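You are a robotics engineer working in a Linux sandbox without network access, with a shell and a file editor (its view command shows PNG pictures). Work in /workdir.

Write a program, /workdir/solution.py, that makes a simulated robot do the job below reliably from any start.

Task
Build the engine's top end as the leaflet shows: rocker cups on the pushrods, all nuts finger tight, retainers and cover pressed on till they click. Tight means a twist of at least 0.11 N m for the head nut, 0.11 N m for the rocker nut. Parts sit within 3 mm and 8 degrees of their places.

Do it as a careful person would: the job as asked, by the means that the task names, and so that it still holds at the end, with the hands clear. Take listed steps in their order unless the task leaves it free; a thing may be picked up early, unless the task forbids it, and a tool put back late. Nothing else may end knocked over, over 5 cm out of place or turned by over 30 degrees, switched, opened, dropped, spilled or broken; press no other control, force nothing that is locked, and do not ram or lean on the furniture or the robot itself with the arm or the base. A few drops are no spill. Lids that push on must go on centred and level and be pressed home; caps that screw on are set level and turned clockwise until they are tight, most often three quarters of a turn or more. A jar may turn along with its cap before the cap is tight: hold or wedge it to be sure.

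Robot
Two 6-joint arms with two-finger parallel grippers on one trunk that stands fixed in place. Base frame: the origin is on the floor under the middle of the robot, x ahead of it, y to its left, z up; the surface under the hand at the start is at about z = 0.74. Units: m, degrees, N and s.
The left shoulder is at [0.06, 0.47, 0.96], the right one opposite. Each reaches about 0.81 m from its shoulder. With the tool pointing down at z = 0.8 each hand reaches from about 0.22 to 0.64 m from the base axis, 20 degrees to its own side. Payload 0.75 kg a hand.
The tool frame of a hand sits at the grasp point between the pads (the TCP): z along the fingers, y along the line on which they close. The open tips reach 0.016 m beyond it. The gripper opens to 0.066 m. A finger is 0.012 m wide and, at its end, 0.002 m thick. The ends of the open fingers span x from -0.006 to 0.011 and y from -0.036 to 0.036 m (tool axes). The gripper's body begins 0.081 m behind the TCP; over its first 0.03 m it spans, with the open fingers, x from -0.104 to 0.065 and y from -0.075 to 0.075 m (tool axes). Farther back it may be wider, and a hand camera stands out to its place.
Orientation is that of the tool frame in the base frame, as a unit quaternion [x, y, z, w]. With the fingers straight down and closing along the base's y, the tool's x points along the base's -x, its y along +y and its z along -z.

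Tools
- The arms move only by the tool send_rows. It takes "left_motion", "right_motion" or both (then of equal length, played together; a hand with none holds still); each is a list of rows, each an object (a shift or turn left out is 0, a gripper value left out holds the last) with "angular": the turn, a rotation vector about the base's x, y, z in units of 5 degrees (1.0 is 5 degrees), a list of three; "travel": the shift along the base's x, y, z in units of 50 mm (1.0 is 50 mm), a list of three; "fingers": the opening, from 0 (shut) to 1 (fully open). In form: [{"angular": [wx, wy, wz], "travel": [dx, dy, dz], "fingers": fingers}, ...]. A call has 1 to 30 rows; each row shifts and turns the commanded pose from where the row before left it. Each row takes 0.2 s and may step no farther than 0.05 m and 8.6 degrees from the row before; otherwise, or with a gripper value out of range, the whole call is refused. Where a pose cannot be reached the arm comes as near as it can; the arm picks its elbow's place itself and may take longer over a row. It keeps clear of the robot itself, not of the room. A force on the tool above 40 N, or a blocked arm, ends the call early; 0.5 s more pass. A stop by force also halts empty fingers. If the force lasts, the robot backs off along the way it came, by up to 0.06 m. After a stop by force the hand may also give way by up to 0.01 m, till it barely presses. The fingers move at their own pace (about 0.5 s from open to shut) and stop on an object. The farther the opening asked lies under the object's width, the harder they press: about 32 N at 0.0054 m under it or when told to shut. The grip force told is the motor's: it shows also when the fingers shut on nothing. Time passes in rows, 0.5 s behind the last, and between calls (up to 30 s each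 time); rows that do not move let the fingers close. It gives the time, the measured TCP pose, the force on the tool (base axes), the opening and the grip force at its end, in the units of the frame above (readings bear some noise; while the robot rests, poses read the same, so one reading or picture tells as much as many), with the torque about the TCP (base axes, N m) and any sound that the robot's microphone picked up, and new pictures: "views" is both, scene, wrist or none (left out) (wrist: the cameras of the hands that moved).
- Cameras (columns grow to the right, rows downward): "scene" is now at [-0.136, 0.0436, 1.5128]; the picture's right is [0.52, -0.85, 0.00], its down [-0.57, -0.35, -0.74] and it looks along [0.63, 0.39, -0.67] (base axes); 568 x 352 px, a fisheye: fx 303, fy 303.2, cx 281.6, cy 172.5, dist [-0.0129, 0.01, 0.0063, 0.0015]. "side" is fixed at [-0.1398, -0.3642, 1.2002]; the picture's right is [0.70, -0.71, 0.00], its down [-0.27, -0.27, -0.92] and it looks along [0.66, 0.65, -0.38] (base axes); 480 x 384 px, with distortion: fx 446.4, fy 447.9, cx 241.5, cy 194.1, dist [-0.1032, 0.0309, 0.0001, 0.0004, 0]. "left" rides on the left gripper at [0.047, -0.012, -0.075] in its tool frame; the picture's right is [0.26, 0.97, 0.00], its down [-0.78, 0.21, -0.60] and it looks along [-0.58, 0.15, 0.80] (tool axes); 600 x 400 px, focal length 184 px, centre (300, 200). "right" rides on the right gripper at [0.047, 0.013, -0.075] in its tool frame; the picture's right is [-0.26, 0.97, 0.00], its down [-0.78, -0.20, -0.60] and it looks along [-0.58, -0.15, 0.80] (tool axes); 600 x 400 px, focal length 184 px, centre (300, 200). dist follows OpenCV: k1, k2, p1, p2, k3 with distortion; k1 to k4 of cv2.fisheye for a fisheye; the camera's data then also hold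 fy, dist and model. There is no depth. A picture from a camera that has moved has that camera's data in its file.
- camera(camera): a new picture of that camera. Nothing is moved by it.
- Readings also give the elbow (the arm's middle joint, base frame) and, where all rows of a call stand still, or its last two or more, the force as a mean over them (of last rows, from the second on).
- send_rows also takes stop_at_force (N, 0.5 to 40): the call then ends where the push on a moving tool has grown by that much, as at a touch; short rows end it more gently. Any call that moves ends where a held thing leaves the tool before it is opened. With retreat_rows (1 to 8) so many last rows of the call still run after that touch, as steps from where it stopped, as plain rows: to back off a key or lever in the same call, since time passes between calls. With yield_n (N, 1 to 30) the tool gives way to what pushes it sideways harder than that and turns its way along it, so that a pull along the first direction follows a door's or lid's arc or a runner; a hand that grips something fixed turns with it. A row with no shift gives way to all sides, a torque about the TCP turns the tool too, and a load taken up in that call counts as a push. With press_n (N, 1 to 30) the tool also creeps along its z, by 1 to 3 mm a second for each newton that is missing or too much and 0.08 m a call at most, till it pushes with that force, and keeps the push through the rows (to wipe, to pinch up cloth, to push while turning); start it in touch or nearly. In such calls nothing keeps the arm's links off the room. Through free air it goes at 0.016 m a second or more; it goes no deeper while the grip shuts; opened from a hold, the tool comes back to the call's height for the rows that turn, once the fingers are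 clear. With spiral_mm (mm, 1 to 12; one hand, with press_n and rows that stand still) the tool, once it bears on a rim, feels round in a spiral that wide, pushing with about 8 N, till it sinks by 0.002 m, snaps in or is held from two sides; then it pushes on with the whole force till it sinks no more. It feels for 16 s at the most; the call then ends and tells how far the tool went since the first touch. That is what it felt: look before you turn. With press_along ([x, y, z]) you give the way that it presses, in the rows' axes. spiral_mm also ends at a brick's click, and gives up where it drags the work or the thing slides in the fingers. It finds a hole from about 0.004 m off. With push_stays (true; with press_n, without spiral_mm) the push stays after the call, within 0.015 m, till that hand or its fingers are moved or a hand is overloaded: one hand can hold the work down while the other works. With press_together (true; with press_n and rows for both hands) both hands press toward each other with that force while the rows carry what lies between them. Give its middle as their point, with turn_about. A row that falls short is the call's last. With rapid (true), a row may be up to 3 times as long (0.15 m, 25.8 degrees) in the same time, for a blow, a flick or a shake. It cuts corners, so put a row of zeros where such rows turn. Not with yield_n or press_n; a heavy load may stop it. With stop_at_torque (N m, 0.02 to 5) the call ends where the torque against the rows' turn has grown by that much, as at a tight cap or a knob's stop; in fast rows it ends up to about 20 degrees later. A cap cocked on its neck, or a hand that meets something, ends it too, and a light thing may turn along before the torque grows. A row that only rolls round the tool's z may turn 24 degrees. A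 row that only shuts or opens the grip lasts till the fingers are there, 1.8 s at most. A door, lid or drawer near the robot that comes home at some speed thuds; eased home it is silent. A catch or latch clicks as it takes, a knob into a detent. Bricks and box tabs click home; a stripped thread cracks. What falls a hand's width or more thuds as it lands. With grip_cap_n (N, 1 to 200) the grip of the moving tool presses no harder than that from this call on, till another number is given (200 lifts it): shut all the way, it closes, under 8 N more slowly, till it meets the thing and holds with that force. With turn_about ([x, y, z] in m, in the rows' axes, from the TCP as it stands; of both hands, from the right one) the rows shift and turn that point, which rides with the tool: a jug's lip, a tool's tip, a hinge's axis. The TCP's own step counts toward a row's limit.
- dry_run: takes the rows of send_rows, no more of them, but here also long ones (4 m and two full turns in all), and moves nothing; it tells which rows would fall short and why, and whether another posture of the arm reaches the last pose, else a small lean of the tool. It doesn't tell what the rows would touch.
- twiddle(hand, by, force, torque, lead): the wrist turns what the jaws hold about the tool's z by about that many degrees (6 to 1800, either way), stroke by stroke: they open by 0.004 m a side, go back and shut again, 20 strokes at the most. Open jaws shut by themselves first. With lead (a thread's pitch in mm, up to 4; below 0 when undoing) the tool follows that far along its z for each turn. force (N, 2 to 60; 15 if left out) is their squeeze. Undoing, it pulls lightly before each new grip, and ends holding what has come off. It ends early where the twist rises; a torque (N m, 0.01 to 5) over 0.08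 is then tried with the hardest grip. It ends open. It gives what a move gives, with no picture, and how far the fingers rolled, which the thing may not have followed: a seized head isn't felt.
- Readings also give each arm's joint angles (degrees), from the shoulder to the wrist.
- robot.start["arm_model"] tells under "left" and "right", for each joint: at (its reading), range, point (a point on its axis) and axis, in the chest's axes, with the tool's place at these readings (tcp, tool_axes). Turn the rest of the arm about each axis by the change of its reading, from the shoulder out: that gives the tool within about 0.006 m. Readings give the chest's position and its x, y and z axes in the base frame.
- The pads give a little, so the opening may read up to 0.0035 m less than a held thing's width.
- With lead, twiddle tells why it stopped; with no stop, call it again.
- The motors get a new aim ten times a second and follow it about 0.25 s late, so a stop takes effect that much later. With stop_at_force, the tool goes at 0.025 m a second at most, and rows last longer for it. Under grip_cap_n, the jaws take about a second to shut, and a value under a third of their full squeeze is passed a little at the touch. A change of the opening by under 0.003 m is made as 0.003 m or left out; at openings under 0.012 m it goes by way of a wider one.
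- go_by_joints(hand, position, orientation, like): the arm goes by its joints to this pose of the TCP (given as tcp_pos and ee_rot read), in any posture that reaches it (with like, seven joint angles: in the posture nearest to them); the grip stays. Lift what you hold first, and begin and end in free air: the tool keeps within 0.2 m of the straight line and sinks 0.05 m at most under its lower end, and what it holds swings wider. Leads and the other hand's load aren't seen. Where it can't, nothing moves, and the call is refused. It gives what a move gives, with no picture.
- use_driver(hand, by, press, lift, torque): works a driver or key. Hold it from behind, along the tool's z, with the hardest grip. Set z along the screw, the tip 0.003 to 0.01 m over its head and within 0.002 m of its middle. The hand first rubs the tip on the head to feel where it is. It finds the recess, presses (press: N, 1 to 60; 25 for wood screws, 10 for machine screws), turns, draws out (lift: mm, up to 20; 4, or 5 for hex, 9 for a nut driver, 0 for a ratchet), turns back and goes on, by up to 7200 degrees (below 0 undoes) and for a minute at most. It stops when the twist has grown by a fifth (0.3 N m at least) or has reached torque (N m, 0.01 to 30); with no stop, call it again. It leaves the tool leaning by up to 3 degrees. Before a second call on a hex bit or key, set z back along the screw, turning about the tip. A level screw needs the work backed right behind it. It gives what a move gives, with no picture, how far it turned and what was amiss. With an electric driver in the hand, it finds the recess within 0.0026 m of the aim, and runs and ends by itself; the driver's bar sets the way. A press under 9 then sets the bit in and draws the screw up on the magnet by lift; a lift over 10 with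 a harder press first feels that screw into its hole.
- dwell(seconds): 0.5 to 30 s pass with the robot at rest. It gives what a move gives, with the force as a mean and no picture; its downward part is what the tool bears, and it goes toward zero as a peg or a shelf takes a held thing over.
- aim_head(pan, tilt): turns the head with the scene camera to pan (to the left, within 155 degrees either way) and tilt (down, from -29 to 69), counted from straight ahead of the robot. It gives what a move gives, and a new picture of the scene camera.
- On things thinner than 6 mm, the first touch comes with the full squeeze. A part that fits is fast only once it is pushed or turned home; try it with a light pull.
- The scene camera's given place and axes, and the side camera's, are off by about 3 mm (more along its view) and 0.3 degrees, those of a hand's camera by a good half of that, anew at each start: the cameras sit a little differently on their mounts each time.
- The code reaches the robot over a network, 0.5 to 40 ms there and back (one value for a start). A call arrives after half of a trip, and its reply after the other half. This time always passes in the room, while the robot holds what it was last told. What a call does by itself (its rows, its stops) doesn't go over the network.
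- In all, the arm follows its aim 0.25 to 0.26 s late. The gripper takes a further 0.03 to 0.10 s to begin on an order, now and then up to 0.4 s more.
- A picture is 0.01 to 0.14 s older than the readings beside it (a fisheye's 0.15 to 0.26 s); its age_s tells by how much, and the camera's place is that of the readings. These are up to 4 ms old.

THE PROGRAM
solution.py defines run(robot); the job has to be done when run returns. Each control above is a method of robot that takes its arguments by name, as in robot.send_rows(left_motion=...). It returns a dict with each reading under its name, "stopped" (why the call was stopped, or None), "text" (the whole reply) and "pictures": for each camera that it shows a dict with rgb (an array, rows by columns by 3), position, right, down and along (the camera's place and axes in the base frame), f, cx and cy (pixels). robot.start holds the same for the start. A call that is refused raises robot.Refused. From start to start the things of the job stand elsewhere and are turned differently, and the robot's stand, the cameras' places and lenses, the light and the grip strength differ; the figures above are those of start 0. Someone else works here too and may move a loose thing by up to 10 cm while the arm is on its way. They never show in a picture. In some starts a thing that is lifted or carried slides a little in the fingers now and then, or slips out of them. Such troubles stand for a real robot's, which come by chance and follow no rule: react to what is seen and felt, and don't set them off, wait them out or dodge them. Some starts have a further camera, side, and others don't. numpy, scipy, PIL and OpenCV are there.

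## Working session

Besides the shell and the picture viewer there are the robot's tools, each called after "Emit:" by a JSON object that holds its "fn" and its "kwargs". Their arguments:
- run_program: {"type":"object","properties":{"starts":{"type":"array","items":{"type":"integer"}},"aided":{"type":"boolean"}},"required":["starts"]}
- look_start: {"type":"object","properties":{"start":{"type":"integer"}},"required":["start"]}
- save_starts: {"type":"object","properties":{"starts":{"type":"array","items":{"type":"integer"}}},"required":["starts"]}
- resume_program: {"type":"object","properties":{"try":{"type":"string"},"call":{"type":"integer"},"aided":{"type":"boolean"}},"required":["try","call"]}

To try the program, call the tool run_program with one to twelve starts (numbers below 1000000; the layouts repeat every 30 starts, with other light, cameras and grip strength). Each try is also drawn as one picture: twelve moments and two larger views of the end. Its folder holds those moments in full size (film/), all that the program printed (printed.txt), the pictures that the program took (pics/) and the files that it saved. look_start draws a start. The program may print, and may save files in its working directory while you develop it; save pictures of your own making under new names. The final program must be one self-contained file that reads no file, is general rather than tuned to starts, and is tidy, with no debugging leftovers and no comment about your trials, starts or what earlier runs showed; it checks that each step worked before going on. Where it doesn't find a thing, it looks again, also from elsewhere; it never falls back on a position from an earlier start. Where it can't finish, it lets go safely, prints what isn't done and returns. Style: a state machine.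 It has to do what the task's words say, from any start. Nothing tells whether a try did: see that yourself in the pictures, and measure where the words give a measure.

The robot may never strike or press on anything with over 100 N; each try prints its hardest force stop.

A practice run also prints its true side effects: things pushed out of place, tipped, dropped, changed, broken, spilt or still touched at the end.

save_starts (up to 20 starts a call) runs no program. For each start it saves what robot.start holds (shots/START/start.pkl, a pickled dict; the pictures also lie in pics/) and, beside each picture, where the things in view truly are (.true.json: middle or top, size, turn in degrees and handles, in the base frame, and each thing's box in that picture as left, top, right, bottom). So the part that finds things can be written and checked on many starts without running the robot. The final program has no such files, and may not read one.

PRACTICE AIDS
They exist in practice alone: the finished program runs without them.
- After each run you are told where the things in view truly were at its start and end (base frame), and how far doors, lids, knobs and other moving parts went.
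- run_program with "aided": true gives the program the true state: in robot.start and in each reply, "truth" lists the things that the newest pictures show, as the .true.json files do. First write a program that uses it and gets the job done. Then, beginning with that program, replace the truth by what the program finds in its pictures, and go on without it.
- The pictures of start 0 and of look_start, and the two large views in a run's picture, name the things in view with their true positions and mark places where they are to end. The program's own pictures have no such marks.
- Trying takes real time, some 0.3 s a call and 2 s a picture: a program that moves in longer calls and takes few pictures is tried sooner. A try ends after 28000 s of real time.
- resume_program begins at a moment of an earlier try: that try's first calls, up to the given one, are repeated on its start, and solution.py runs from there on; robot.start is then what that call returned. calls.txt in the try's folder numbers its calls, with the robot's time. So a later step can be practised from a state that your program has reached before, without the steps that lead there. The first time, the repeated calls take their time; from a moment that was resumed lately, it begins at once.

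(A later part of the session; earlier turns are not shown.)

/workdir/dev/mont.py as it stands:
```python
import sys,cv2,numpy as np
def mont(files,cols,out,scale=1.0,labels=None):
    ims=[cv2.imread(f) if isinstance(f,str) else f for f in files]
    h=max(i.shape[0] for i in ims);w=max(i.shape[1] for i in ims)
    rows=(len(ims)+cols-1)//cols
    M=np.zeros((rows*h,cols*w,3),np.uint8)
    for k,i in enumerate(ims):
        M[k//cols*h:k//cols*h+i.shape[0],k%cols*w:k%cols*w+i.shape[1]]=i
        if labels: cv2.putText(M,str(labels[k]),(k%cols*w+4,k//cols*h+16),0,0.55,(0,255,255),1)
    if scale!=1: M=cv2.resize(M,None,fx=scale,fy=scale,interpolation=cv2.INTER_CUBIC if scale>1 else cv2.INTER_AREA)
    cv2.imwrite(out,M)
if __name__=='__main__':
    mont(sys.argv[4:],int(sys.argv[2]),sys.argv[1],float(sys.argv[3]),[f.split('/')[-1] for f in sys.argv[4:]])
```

Emit:
{"fn": "run_program", "kwargs": {"starts": [0], "aided": true}}

```text
start 0: the program ran to its end; ended at 29 s after 16 calls; force stops 0; side effects: none; picture: runs/004_start0/film.png
truly, at the start (base frame, m): locating dowel middle [0.566, 0.089, 0.76], turned -111.0 degrees; locating dowel middle [0.548, 0.042, 0.76], turned -111.0 degrees; copper head gasket middle [0.355, 0.532, 0.755], turned -76.0 degrees; cylinder head middle [0.53, 0.536, 0.784], turned -76.0 degrees; valve spring middle [0.51, 0.11, 0.761], turned -111.0 degrees; engine pushrod middle [0.522, -0.023, 0.805], turned -111.0 degrees; rocker arm middle [0.444, 0.018, 0.757], turned -111.0 degrees; valve spring middle [0.492, 0.064, 0.761], turned -111.0 degrees; engine pushrod middle [0.503, -0.075, 0.805], turned -111.0 degrees; rocker arm middle [0.427, -0.024, 0.757], turned -111.0 degrees; head nut middle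 [0.398, 0.153, 0.761], turned -111.0 degrees; head nut middle [0.377, 0.099, 0.761], turned -111.0 degrees; head nut middle [0.356, 0.045, 0.761], turned -111.0 degrees; head nut middle [0.335, -0.009, 0.761], turned -111.0 degrees; spring retainer middle [0.454, 0.132, 0.754], turned -111.0 degrees; rocker nut middle [0.439, -0.074, 0.757], turned -111.0 degrees
truly, at the end (base frame, m): locating dowel middle [0.566, 0.089, 0.76], turned -111.0 degrees; locating dowel middle [0.548, 0.042, 0.76], turned -111.0 degrees; copper head gasket middle [0.355, 0.532, 0.755], turned -76.0 degrees; cylinder head middle [0.53, 0.536, 0.784], turned -76.0 degrees; valve spring middle [0.51, 0.11, 0.761], turned -111.0 degrees; engine pushrod middle [0.522, -0.023, 0.805], turned -111.0 degrees; rocker arm middle [0.444, 0.018, 0.757], turned -111.0 degrees; valve spring middle [0.492, 0.064, 0.761], turned -111.0 degrees; engine pushrod middle [0.503, -0.075, 0.805], turned -111.0 degrees; rocker arm middle [0.427, -0.024, 0.757], turned -111.0 degrees; head nut middle [0.398, 0.153, 0.761], turned -111.0 degrees; head nut middle [0.377, 0.099, 0.761], turned -111.0 degrees; head nut middle [0.356, 0.045, 0.761], turned -111.0 degrees; head nut middle [0.335, -0.009, 0.761], turned -111.0 degrees; spring retainer middle [0.454, 0.132, 0.754], turned -111.0 degrees; rocker nut middle [0.439, -0.074, 0.757], turned -111.0 degrees
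083
t: 27.6
left_tcp_pos: [0.4199, 0.0531, 0.9203]
left_ee_rot: [-0.001, 1.0, -0.001, 0.001]
left_ft_force: [-4.9, 5.2, 0.2]
left_ft_torque: [-0.06, -0.03, -0.01]
left_finger_gap: 0.0659
left_grasp_force: 0.1
left_joint angles: [49.2, 43.9, 0.0, 48.9, 0.0, 87.1, 49.2]
left_elbow: [0.2239, 0.2799, 1.1351]
right_tcp_pos: [0.35, -0.3004, 1.0001]
right_ee_rot: [0.001, 1.0, 0.002, -0.007]
right_ft_force: [2.4, 1.5, 0.6]
right_ft_torque: [-0.08, 0.03, 0.03]
right_finger_gap: 0.0659
right_grasp_force: 0.0
right_joint angles: [30.0, -2.9, 0.0, 104.9, 0.6, 78.5, 29.9]
right_elbow: [0.099, -0.448, 1.2629]
left joints allow a turn about the tool's z of: [220.0, -120.0]
chest position: [0.0, -0.0001, 0.96]
chest axes: [[1.0, 0.0, 0.0], [0.0, 1.0, 0.0], [0.0, 0.0, 1.0]]
head pan, tilt: [31.6, 42.4]
['stopped', 'text', 't', 'left_tcp_pos', 'left_ee_rot', 'left_ft_force', 'left_ft_torque', 'left_finger_gap', 'left_grasp_force', 'left_joint angles', 'left_elbow', 'right_tcp_pos', 'right_ee_rot', 'right_ft_force', 'right_ft_torque', 'right_finger_gap', 'right_grasp_force', 'right_joint angles', 'right_elbow', "left joints allow a turn about the tool's z of", 'chest position', 'chest axes', 'head pan, tilt', 'truth', 'pictures']
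GO [0.42 0.08 0.82] real 1.142199993133545
t: 28.9
left_tcp_pos: [0.4163, 0.0819, 0.8174]
left_ee_rot: [-0.001, 1.0, 0.003, -0.001]
left_ft_force: [1.8, -3.3, 0.9]
left_ft_torque: [0.04, 0.01, 0.03]
left_finger_gap: 0.0659
left_grasp_force: 0.1
left_joint angles: [47.5, 44.1, 0.0, 68.7, 0.0, 67.5, 47.6]
left_elbow: [0.2298, 0.285, 1.1341]
right_tcp_pos: [0.3499, -0.3005, 1.0001]
right_ee_rot: [0.001, 1.0, 0.002, -0.007]
right_ft_force: [2.1, 2.0, 0.1]
right_ft_torque: [-0.1, 0.06, 0.01]
right_finger_gap: 0.0659
right_grasp_force: 0.1
right_joint angles: [30.0, -2.9, 0.0, 105.0, 0.6, 78.5, 29.9]
right_elbow: [0.0981, -0.4478, 1.2631]
left joints allow a turn about the tool's z of: [220.0, -120.0]
chest position: [0.0, -0.0001, 0.96]
chest axes: [[1.0, 0.0, 0.0], [0.0, 1.0, 0.0], [0.0, 0.0, 1.0]]
head pan, tilt: [31.6, 42.4]
['stopped', 'text', 't', 'left_tcp_pos', 'left_ee_rot', 'left_ft_force', 'left_ft_torque', 'left_finger_gap', 'left_grasp_force', 'left_joint angles', 'left_elbow', 'right_tcp_pos', 'right_ee_rot', 'right_ft_force', 'right_ft_torque', 'right_finger_gap', 'right_grasp_force', 'right_joint angles', 'right_elbow', "left joints allow a turn about the tool's z of", 'chest position', 'chest axes', 'head pan, tilt', 'truth', 'pictures']
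```

```bash
cd /workdir; ls runs/004_start0 runs/004_start0/pics runs/004_start0/film; head -5 runs/004_start0/printed.txt; grep -A3 GO runs/004_start0/printed.txt | grep -v '^--' | paste - - - -; cat runs/004_start0/calls.txt | cut -c1-200; python3 - <<'E'
import cv2,glob
import sys;sys.path.insert(0,'dev')
from mont import mont
fs=sorted(glob.glob('runs/004_start0/pics/*left.png'))
print(fs)
mont([cv2.rotate(cv2.imread(f),cv2.ROTATE_180) for f in fs[1:7]],3,'tmp/m.png',1)
E
```

```text
runs/004_start0:
calls.txt
film
film.png
pics
printed.txt
solution.py

runs/004_start0/film:
00_0s.png
01_5s.png
02_5s.png
03_11s.png
04_11s.png
05_17s.png
06_17s.png
07_23s.png
08_23s.png
09_29s.png
10_29s.png
11_29s.png

runs/004_start0/pics:
000_left.json
000_left.png
000_right.json
000_right.png
000_scene.json
000_scene.png
000_side.json
000_side.png
001_left.json
001_left.png
002_left.json
002_left.png
003_left.json
003_left.png
005_left.json
005_left.png
006_left.json
006_left.png
007_left.json
007_left.png
008_left.json
008_left.png
010_left.json
010_left.png
011_left.json
011_left.png
012_left.json
012_left.png
013_left.json
013_left.png
015_left.json
015_left.png
016_left.json
016_left.png
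019_left.json
019_left.png
020_left.json
020_left.png
020_scene.json
020_scene.png
/workdir/runs/004_start0 ['.link', 'solution.py', 'printed.txt', 'pics'] True ['Refused', 'start']
GO [0.6  0.42 1.03] real 1.0560178756713867
t: 2.8
left_tcp_pos: [0.5923, 0.42, 1.0285]
left_ee_rot: [0.002, 0.986, -0.005, 0.168]
GO [0.6  0.42 1.03] real 1.0560178756713867	t: 2.8	left_tcp_pos: [0.5923, 0.42, 1.0285]	left_ee_rot: [0.002, 0.986, -0.005, 0.168]
GO [0.575 0.42  0.96 ] real 0.6365659236907959	t: 3.9	left_tcp_pos: [0.5707, 0.421, 0.9439]	left_ee_rot: [0.002, 0.988, -0.005, 0.155]
GO [0.6  0.33 1.03] real 0.659799337387085	t: 5.3	left_tcp_pos: [0.598, 0.3316, 1.0295]	left_ee_rot: [0.003, 0.985, -0.006, 0.172]
GO [0.575 0.33  0.96 ] real 0.8827621936798096	t: 6.4	left_tcp_pos: [0.5737, 0.3305, 0.9432]	left_ee_rot: [0.002, 0.988, 0.0, 0.155]
GO [0.6  0.24 1.03] real 0.6958217620849609	t: 7.8	left_tcp_pos: [0.5975, 0.2425, 1.0284]	left_ee_rot: [0.004, 0.985, -0.004, 0.172]
GO [0.575 0.24  0.96 ] real 0.584770917892456	t: 9.0	left_tcp_pos: [0.5734, 0.2412, 0.9371]	left_ee_rot: [0.004, 0.988, 0.004, 0.155]
GO [0.45 0.33 1.  ] real 0.8401360511779785	t: 10.7	left_tcp_pos: [0.4524, 0.3265, 0.9878]	left_ee_rot: [-0.002, 1.0, 0.002, -0.006]
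GO [0.46 0.33 0.89] real 0.8556907176971436	t: 12.1	left_tcp_pos: [0.4579, 0.3293, 0.8949]	left_ee_rot: [-0.002, 1.0, -0.003, 0.006]
GO [0.5  0.54 0.92] real 0.8242101669311523	t: 14.2	left_tcp_pos: [0.4964, 0.5384, 0.9212]	left_ee_rot: [-0.002, 1.0, -0.005, 0.002]
GO [0.53 0.54 0.87] real 0.5089061260223389	t: 15.2	left_tcp_pos: [0.5247, 0.5407, 0.8732]	left_ee_rot: [-0.002, 1.0, -0.006, -0.003]
GO [0.36 0.53 0.87] real 0.8248622417449951	t: 16.9	left_tcp_pos: [0.3607, 0.5271, 0.8673]	left_ee_rot: [0.0, 1.0, -0.009, -0.01]
GO [0.36 0.53 0.8 ] real 0.8187973499298096	t: 18.1	left_tcp_pos: [0.363, 0.5284, 0.8084]	left_ee_rot: [-0.002, 1.0, -0.005, 0.005]
GO [0.4  0.7  0.92] real 0.8557295799255371	t: 20.3	left_tcp_pos: [0.3964, 0.6945, 0.9215]	left_ee_rot: [-0.001, 1.0, -0.009, 0.002]
GO [ 0.35 -0.3   1.  ] real 0.593031644821167	t: 22.6	left_tcp_pos: [0.3969, 0.6953, 0.9223]	left_ee_rot: [-0.001, 1.0, -0.009, 0.002]
GO [0.42 0.05 0.92] real 1.913621187210083	t: 27.6	left_tcp_pos: [0.4199, 0.0531, 0.9203]	left_ee_rot: [-0.001, 1.0, -0.001, 0.001]
GO [0.42 0.08 0.82] real 1.142199993133545	t: 28.9	left_tcp_pos: [0.4163, 0.0819, 0.8174]	left_ee_rot: [-0.001, 1.0, 0.003, -0.001]
1 2.8 s send_rows
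2 3.9 s send_rows
3 5.3 s send_rows
4 6.4 s send_rows
5 7.8 s send_rows
6 9.0 s send_rows
7 10.7 s send_rows
8 12.1 s send_rows
9 14.2 s send_rows
10 15.2 s send_rows
11 16.9 s send_rows
12 18.1 s send_rows
13 20.3 s send_rows
14 22.6 s send_rows
15 27.6 s send_rows
16 28.9 s send_rows
['runs/004_start0/pics/000_left.png', 'runs/004_start0/pics/001_left.png', 'runs/004_start0/pics/002_left.png', 'runs/004_start0/pics/003_left.png', 'runs/004_start0/pics/005_left.png', 'runs/004_start0/pics/006_left.png', 'runs/004_start0/pics/007_left.png', 'runs/004_start0/pics/008_left.png', 'runs/004_start0/pics/010_left.png', 'runs/004_start0/pics/011_left.png', 'runs/004_start0/pics/012_left.png', 'runs/004_start0/pics/013_left.png', 'runs/004_start0/pics/015_left.png', 'runs/004_start0/pics/016_left.png', 'runs/004_start0/pics/019_left.png', 'runs/004_start0/pics/020_left.png']
```

View /workdir/runs/004_start0/film.png

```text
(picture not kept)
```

View /workdir/tmp/m.png

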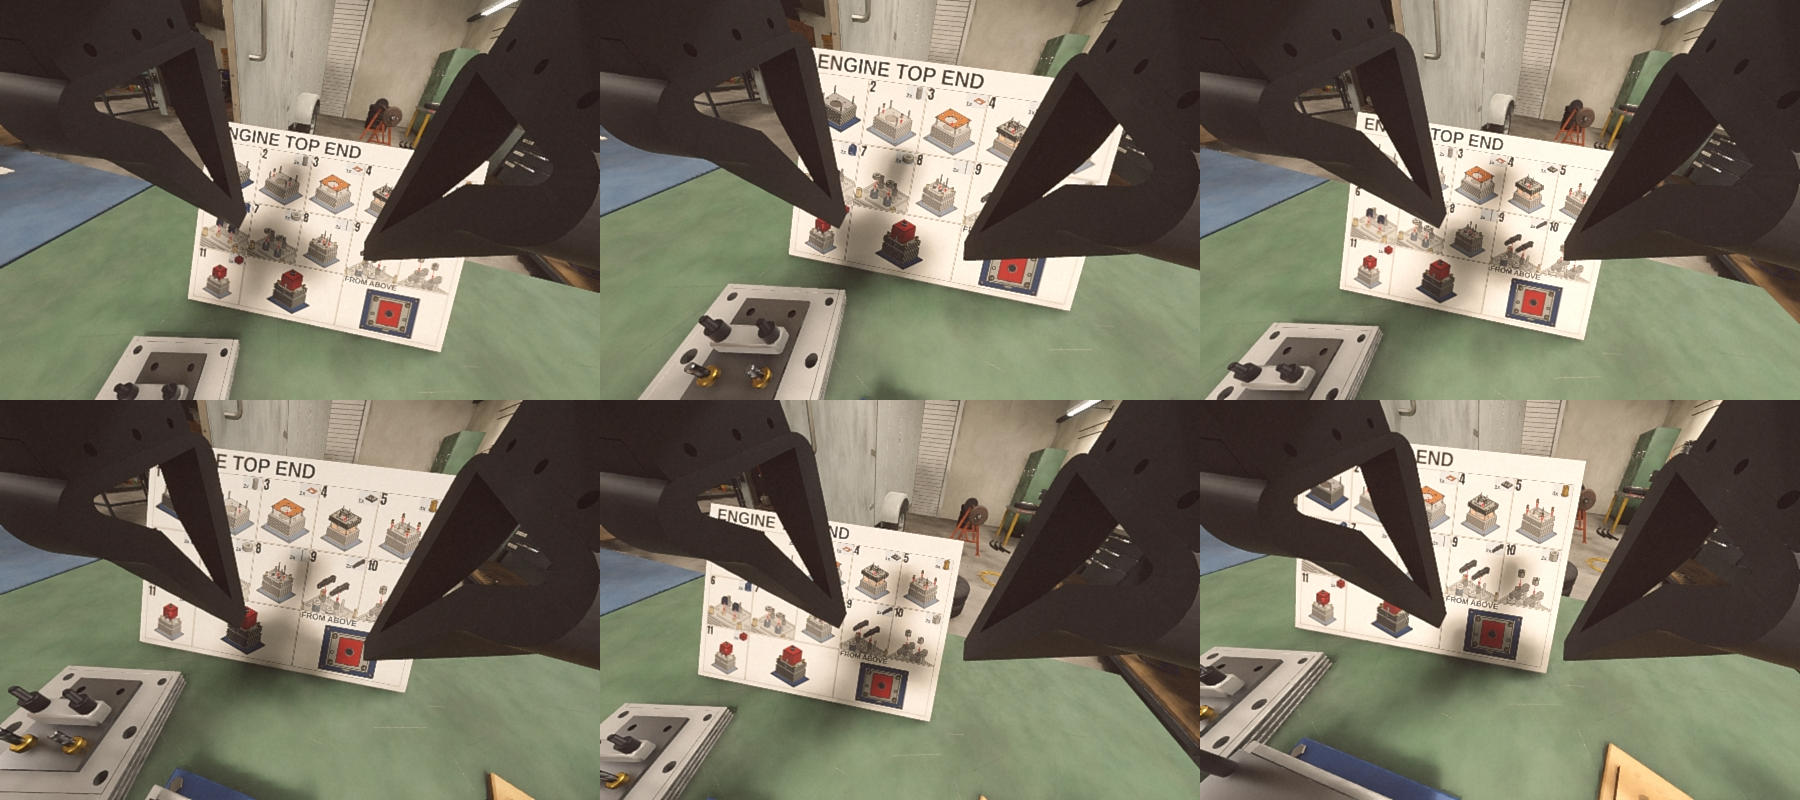

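```bash
cd /workdir && python3 - <<'E'
import cv2,glob
import sys;sys.path.insert(0,'dev')
from mont import mont
fs=sorted(glob.glob('runs/004_start0/pics/*left.png'))
mont([cv2.rotate(cv2.imread(f),cv2.ROTATE_180) for f in fs[7:]],3,'tmp/m.png',1,labels=[f[-12:] for f in fs[7:]])
E
```

```text
(no output)
```

View /workdir/tmp/m.png

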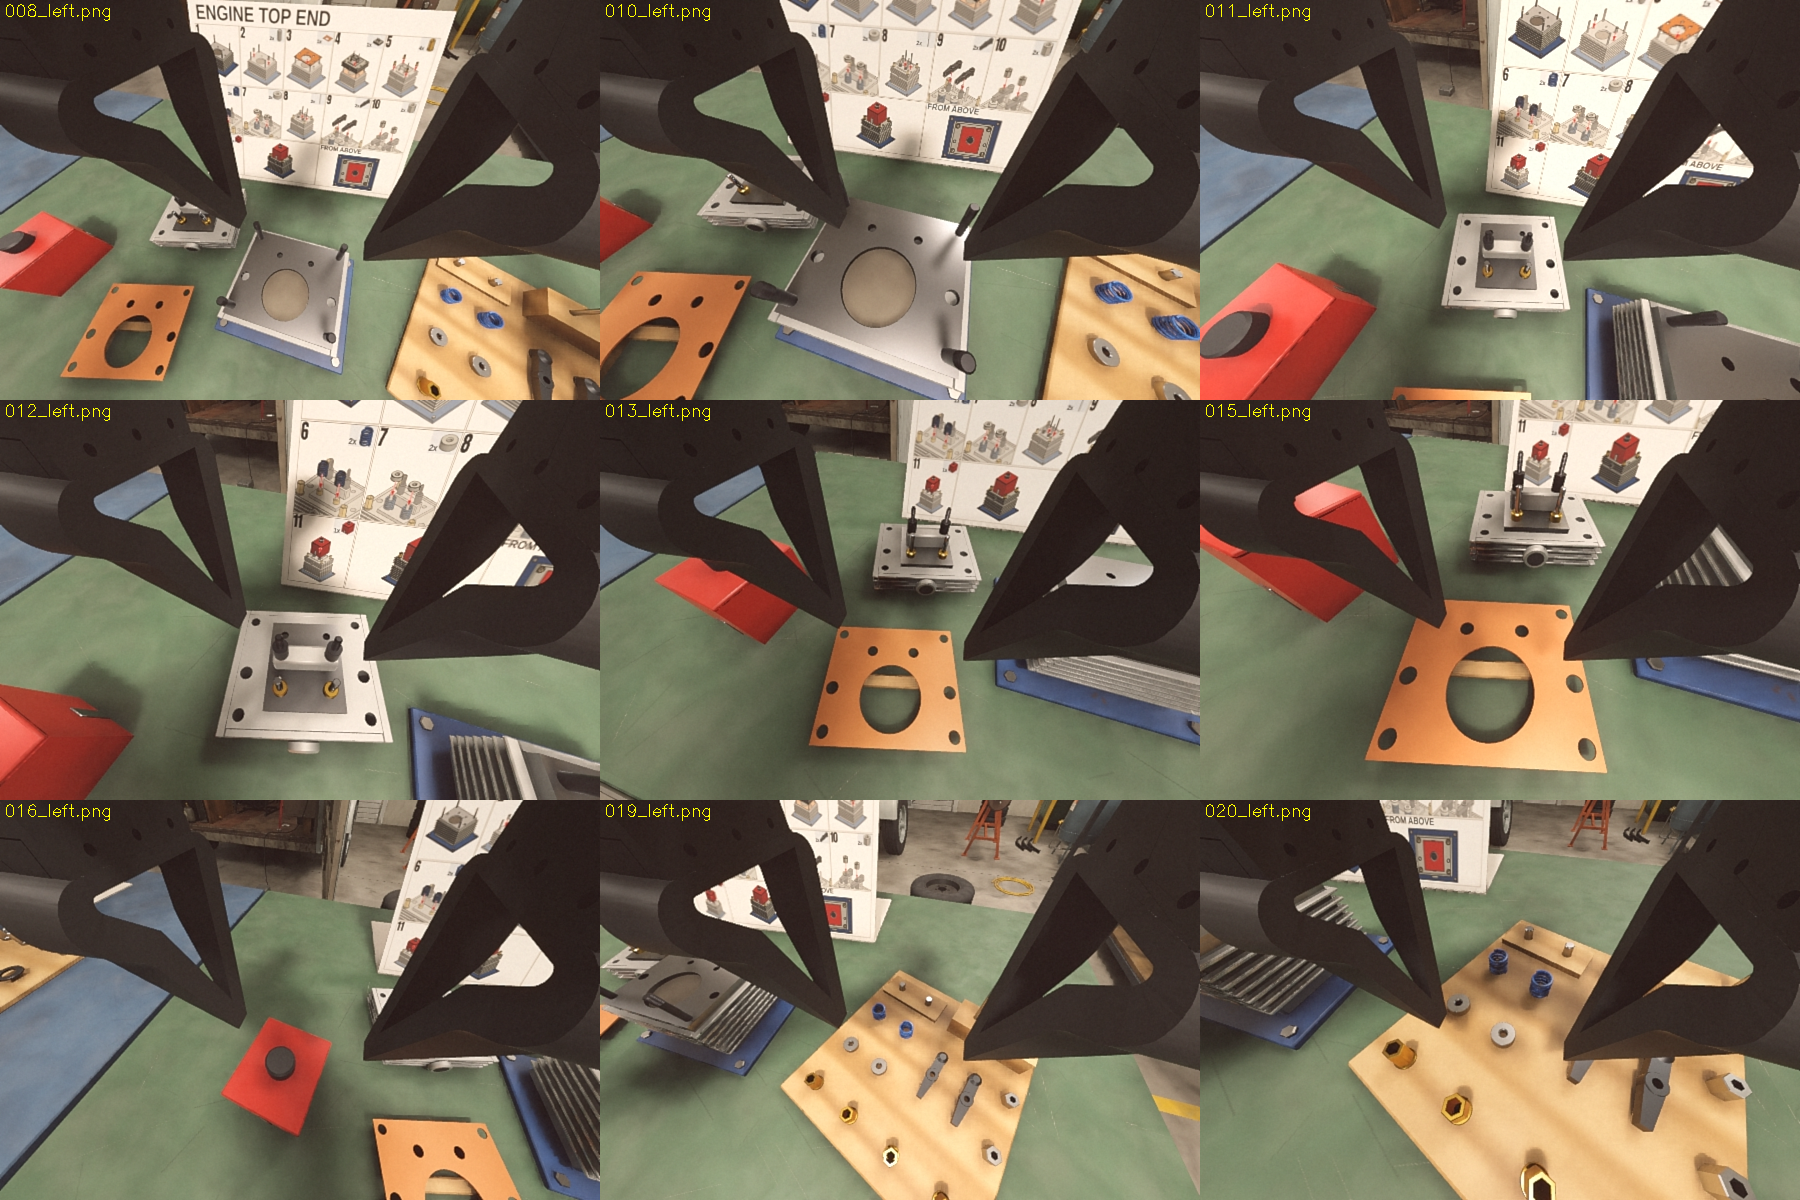

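```bash
cd /workdir && cat > dev/g.py <<'E'
import pickle,numpy as np,cv2,json,glob,os
from scipy.spatial.transform import Rotation as Rot
from mont import mont
np.set_printoptions(precision=4,suppress=True,linewidth=160)
def load(f):
    p=json.load(open(f.replace('.png','.json')))
    for k in('position','right','down','along','dist'):
        if k in p:p[k]=np.array(p[k],float)
    p['rgb']=cv2.imread(f)[:,:,::-1].copy();return p
def ray(p,u,v):
    K=np.array([[p['f'],0,p['cx']],[0,p.get('fy',p['f']),p['cy']],[0,0,1]])
    pt=np.array([[[u,v]]],float)
    if p.get('model')=='fisheye': q=cv2.fisheye.undistortPoints(pt,K,p['dist'])[0,0]
    elif 'dist' in p: q=cv2.undistortPoints(pt,K,p['dist'])[0,0]
    else: q=[(u-p['cx'])/p['f'],(v-p['cy'])/p['f']]
    r=p['right']*q[0]+p['down']*q[1]+p['along'];return r/np.linalg.norm(r)
def onz(p,u,v,z):
    r=ray(p,u,v);return p['position']+r*(z-p['position'][2])/r[2]
def tri(*obs):
    A=np.zeros((3,3));B=np.zeros(3)
    for p,u,v in obs:
        r=ray(p,u,v);M=np.eye(3)-np.outer(r,r);A+=M;B+=M@p['position']
    return np.linalg.solve(A,B)
def crop(f,x0,y0,x1,y1,s,flip=False,gamma=1,grid=0):
    im=cv2.imread(f) if isinstance(f,str) else f
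    if flip: im=cv2.rotate(im,cv2.ROTATE_180)
    c=cv2.resize(im[y0:y1,x0:x1],None,fx=s,fy=s,interpolation=cv2.INTER_CUBIC)
    if gamma!=1: c=(255*(c/255.)**gamma).astype(np.uint8)
    if grid:
        for x in range(-(-x0//grid)*grid,x1,grid):
            X=int((x-x0+.5)*s);cv2.line(c,(X,0),(X,8),(0,255,255),1);cv2.putText(c,str(x),(X-10,20),0,.4,(0,255,255),1)
        for y in range(-(-y0//grid)*grid,y1,grid):
            Y=int((y-y0+.5)*s);cv2.line(c,(0,Y),(8,Y),(0,255,255),1);cv2.putText(c,str(y),(10,Y+4),0,.4,(0,255,255),1)
    return c
E
cd dev; python3 - <<'E'
from g import *
P=lambda n:load(f'../runs/004_start0/pics/{n:03d}_left.png')
f=lambda u,v:(599-u,399-v)
print('BL',tri((P(1),*f(188,298)),(P(6),*f(99,275)),(P(5),*f(140,241))))
print('BR',tri((P(1),*f(441,351)),(P(6),*f(330,320)),(P(5),*f(405,291))))
print('TR',tri((P(7),*f(386,61)),(P(6),*f(364,141))))
E
```

```text
BL [0.6448 0.6024 0.7484]
BR [0.6853 0.1818 0.7429]
TR [0.8321 0.1913 1.0071]
```

```bash
cd /workdir && cat > dev/ex.py <<'E'
import numpy as np, pickle, time
from scipy.spatial.transform import Rotation as Rot
np.set_printoptions(precision=4,suppress=True,linewidth=170)
DOWN=Rot.from_quat([0,1,0,0])
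def pose(yaw=0,pitch=0,roll=0):
    return Rot.from_euler('z',yaw,degrees=True)*Rot.from_euler('y',-pitch,degrees=True)*Rot.from_euler('x',roll,degrees=True)*DOWN
class X:
    def __init__(s,robot):
        s.r=robot;st=robot.start;s.last=st;s.log=[]
        s.cmd={h:[np.array(st[h+'_tcp_pos']),Rot.from_quat(st[h+'_ee_rot'])] for h in('left','right')}
    def note(s,tag,r,h='left'):
        s.last=r
        e=(np.array(r[h+'_tcp_pos'])-s.cmd[h][0])*1000
        er=(Rot.from_quat(r[h+'_ee_rot'])*s.cmd[h][1].inv()).as_rotvec(degrees=True)
        print(len(s.log),tag,'t',r['t'],'pos',r[h+'_tcp_pos'],'err',e.round(1),er.round(1),'F',r[h+'_ft_force'],'T',r[h+'_ft_torque'],'gap',r[h+'_finger_gap'],r[h+'_grasp_force'],r['stopped'] or '')
        s.log.append(dict(tag=tag,cmd=s.cmd[h][0].copy(),cmdq=s.cmd[h][1].as_quat(),**r))
    def go(s,p,R=None,views='wrist',f=None,h='left',step=0.025,tag='',pad=0,**kw):
        p=np.array(p,float)
        if R is None:R=s.cmd[h][1]
        dp=p-s.cmd[h][0]; dr=(R*s.cmd[h][1].inv()).as_rotvec()*180/np.pi
        n=int(max(np.linalg.norm(dp)/step,np.linalg.norm(dr)/7))+1
        rows=[{'travel':list(dp/n/0.05),'angular':list(dr/n/5)} for _ in range(n)]+[{} for _ in range(pad)]
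        if f is not None: rows[0]['fingers']=f
        while len(rows)>30:
            s.r.send_rows(**{h+'_motion':rows[:30]},views='none');rows=rows[30:]
        r=s.r.send_rows(**{h+'_motion':rows},views=views,**kw)
        s.cmd[h]=[p,R];s.note(tag,r,h)
        return r
    def by(s,d,h='left',**kw):
        return s.go(s.cmd[h][0]+np.array(d),h=h,**kw)
    def save(s):
        pickle.dump(s.log,open('log.pkl','wb'))
E
cat > solution.py <<'E'
import sys;sys.path.insert(0,'/workdir/dev')
from ex import *
def run(robot):
    x=X(robot)
    BL=np.array([0.645,0.602,0.745]);BR=np.array([0.685,0.18,0.745]);up=np.array([0.147,0.012,0.262])
    n=np.cross(BR-BL,up);n/=np.linalg.norm(n);n*=-np.sign(n[0])
    x.go([0.35,-0.3,1.0],DOWN,h='right',views='none')
    x.go([0.55,0.42,1.05],pose(5,35),views='none')
    for v,us in((0.8,(0.1,0.3,0.5,0.7,0.9)),(0.52,(0.9,0.7,0.5,0.3,0.1))):
        for u in us:
            x.go(BL+(BR-BL)*u+up*v+n*0.045,pose(5,40),step=0.012,tag='leaf')
    x.go([0.55,0.42,1.03],pose(5,20),views='none')
    def around(c,tag,rs=(0.0,)):
        c=np.array(c)
        for yaw,pitch,back,dz in((0,-20,0.0,0),(-50,-10,0.02,0),(-90,0,0.05,0),(50,-10,0.02,0),(90,0,0.05,0),(0,20,0.10,-0.02),(0,-30,-0.03,0.0)):
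            d=Rot.from_euler('z',yaw,degrees=True).apply([-back,0,dz])
            x.go(c+d,pose(yaw,pitch),tag=tag,step=0.015)
    x.go([0.445,0.335,0.97],DOWN,views='none')
    around([0.445,0.335,0.925],'block')
    around([0.52,0.536,0.885],'head')
    x.go([0.40,0.53,0.95],DOWN,views='none')
    around([0.355,0.532,0.87],'gasket')
    x.go([0.38,0.6,0.95],DOWN,views='none')
    around([0.42,0.72,0.90],'cover')
    x.go([0.4,0.4,1.0],DOWN,views='none')
    x.go([0.42,0.08,0.95],DOWN,views='none')
    around([0.42,0.08,0.90],'tray')
    x.go([0.40,0.3,1.0],DOWN,views='none')
    x.go([0.42,0.33,0.95],DOWN,views='none',step=0.01)
    for ax in range(3):
        for sg in(1,)*6+(-1,)*8:
            d=np.zeros(3);d[ax]=sg*0.001
            x.by(d,views='none',tag='step%d %d'%(ax,sg))
    x.save()
E
```

```text
(no output)
```

Emit:
{"fn": "run_program", "kwargs": {"starts": [0]}}

```text
start 0: the program ran to its end; ended at 171 s after 97 calls; force stops 0; side effects: none; picture: runs/005_start0/film.png
truly, at the start (base frame, m): locating dowel middle [0.566, 0.089, 0.76], turned -111.0 degrees; locating dowel middle [0.548, 0.042, 0.76], turned -111.0 degrees; copper head gasket middle [0.355, 0.532, 0.755], turned -76.0 degrees; cylinder head middle [0.53, 0.536, 0.784], turned -76.0 degrees; valve spring middle [0.51, 0.11, 0.761], turned -111.0 degrees; engine pushrod middle [0.522, -0.023, 0.805], turned -111.0 degrees; rocker arm middle [0.444, 0.018, 0.757], turned -111.0 degrees; valve spring middle [0.492, 0.064, 0.761], turned -111.0 degrees; engine pushrod middle [0.503, -0.075, 0.805], turned -111.0 degrees; rocker arm middle [0.427, -0.024, 0.757], turned -111.0 degrees; head nut middle [0.398, 0.153, 0.761], turned -111.0 degrees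; head nut middle [0.377, 0.099, 0.761], turned -111.0 degrees; head nut middle [0.356, 0.045, 0.761], turned -111.0 degrees; head nut middle [0.335, -0.009, 0.761], turned -111.0 degrees; spring retainer middle [0.454, 0.132, 0.754], turned -111.0 degrees; rocker nut middle [0.439, -0.074, 0.757], turned -111.0 degrees
truly, at the end (base frame, m): locating dowel middle [0.566, 0.089, 0.76], turned -111.0 degrees; locating dowel middle [0.548, 0.042, 0.76], turned -111.0 degrees; copper head gasket middle [0.355, 0.532, 0.755], turned -76.0 degrees; cylinder head middle [0.53, 0.536, 0.784], turned -76.0 degrees; valve spring middle [0.51, 0.11, 0.761], turned -111.0 degrees; engine pushrod middle [0.522, -0.023, 0.805], turned -111.0 degrees; rocker arm middle [0.444, 0.018, 0.757], turned -111.0 degrees; valve spring middle [0.492, 0.064, 0.761], turned -111.0 degrees; engine pushrod middle [0.503, -0.075, 0.805], turned -111.0 degrees; rocker arm middle [0.427, -0.024, 0.757], turned -111.0 degrees; head nut middle [0.398, 0.153, 0.761], turned -111.0 degrees; head nut middle [0.377, 0.099, 0.761], turned -111.0 degrees; head nut middle [0.356, 0.045, 0.761], turned -111.0 degrees; head nut middle [0.335, -0.009, 0.761], turned -111.0 degrees; spring retainer middle [0.454, 0.132, 0.754], turned -111.0 degrees; rocker nut middle [0.439, -0.074, 0.757], turned -111.0 degrees
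 0.0659 0.0 
80 step1 -1 t 158.9 pos [0.4037, 0.4285, 0.9452] err [-14.3  98.5  -4.8] [-0.6  0.1  0.5] F [1.9, 0.6, -0.1] T [-0.03, 0.04, 0.0] gap 0.0659 0.0 
81 step1 -1 t 159.7 pos [0.4032, 0.4264, 0.9453] err [-14.8  97.4  -4.7] [-0.6  0.1  0.5] F [0.8, 0.1, -0.7] T [0.01, -0.04, 0.01] gap 0.0659 0.1 
82 step1 -1 t 160.4 pos [0.4032, 0.426, 0.9454] err [-14.8  98.   -4.6] [-0.6  0.1  0.5] F [1.2, 0.3, -0.6] T [0.01, -0.03, -0.02] gap 0.0659 0.0 
83 step2 1 t 161.2 pos [0.4035, 0.4257, 0.9456] err [-14.5  97.7  -5.4] [-0.6  0.1  0.5] F [0.6, 0.7, -1.3] T [-0.01, -0.06, 0.01] gap 0.0659 0.0 
84 step2 1 t 161.9 pos [0.4031, 0.4257, 0.9461] err [-14.9  97.7  -5.9] [-0.6  0.2  0.5] F [-1.4, 0.8, -1.6] T [-0.02, -0.08, -0.02] gap 0.0659 0.1 
85 step2 1 t 162.7 pos [0.4032, 0.4255, 0.9463] err [-14.8  97.5  -6.7] [-0.6  0.2  0.5] F [-0.6, 0.7, -2.0] T [0.01, -0.1, -0.01] gap 0.0659 0.0 
86 step2 1 t 163.4 pos [0.4029, 0.4255, 0.9468] err [-15.1  97.5  -7.2] [-0.6  0.3  0.3] F [-0.6, 0.0, -2.2] T [-0.04, -0.11, 0.01] gap 0.0659 0.1 
87 step2 1 t 164.2 pos [0.4032, 0.4254, 0.9474] err [-14.8  97.4  -7.6] [-0.6  0.3  0.5] F [-0.5, 0.1, -1.1] T [-0.04, -0.1, 0.02] gap 0.0659 0.0 
88 step2 1 t 164.9 pos [0.4033, 0.4252, 0.9484] err [-14.7  97.2  -7.6] [-0.6  0.3  0.5] F [-0.9, 0.1, -2.3] T [0.04, -0.12, -0.01] gap 0.0659 0.0 
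89 step2 -1 t 165.7 pos [0.4034, 0.425, 0.9487] err [-14.6  97.   -6.3] [-0.6  0.3  0.5] F [1.0, 1.0, -1.0] T [0.0, -0.02, 0.0] gap 0.0659 0.0 
90 step2 -1 t 166.4 pos [0.4034, 0.4247, 0.9488] err [-14.6  96.7  -5.2] [-0.6  0.3  0.5] F [0.0, 0.1, 0.3] T [0.0, 0.1, 0.02] gap 0.0659 0.0 
91 step2 -1 t 167.2 pos [0.4036, 0.4247, 0.9488] err [-14.4  96.7  -4.2] [-0.6  0.2  0.5] F [2.0, -0.3, -0.9] T [0.02, 0.11, 0.01] gap 0.0659 0.0 
92 step2 -1 t 167.9 pos [0.4045, 0.4248, 0.9488] err [-13.5  96.8  -3.2] [-0.6  0.   0.5] F [1.3, -0.5, 0.7] T [0.01, 0.08, -0.02] gap 0.0659 0.0 
93 step2 -1 t 168.7 pos [0.4047, 0.4245, 0.9484] err [-13.3  96.5  -2.6] [-0.6 -0.1  0.5] F [2.1, 0.3, 0.5] T [0.02, 0.12, -0.02] gap 0.0659 0.0 
94 step2 -1 t 169.4 pos [0.4044, 0.4244, 0.947] err [-13.6  96.4  -3. ] [-0.6 -0.2  0.5] F [3.1, 0.1, 0.3] T [0.0, 0.07, -0.03] gap 0.0659 0.0 
95 step2 -1 t 170.2 pos [0.4047, 0.4244, 0.9469] err [-13.3  96.4  -2.1] [-0.7 -0.3  0.5] F [1.4, -0.1, 1.4] T [0.03, 0.09, 0.01] gap 0.0659 0.0 
96 step2 -1 t 170.9 pos [0.4046, 0.4244, 0.9467] err [-13.4  96.4  -1.3] [-0.7 -0.3  0.5] F [1.7, 0.0, 1.5] T [0.01, 0.07, 0.0] gap 0.0659 0.0
```

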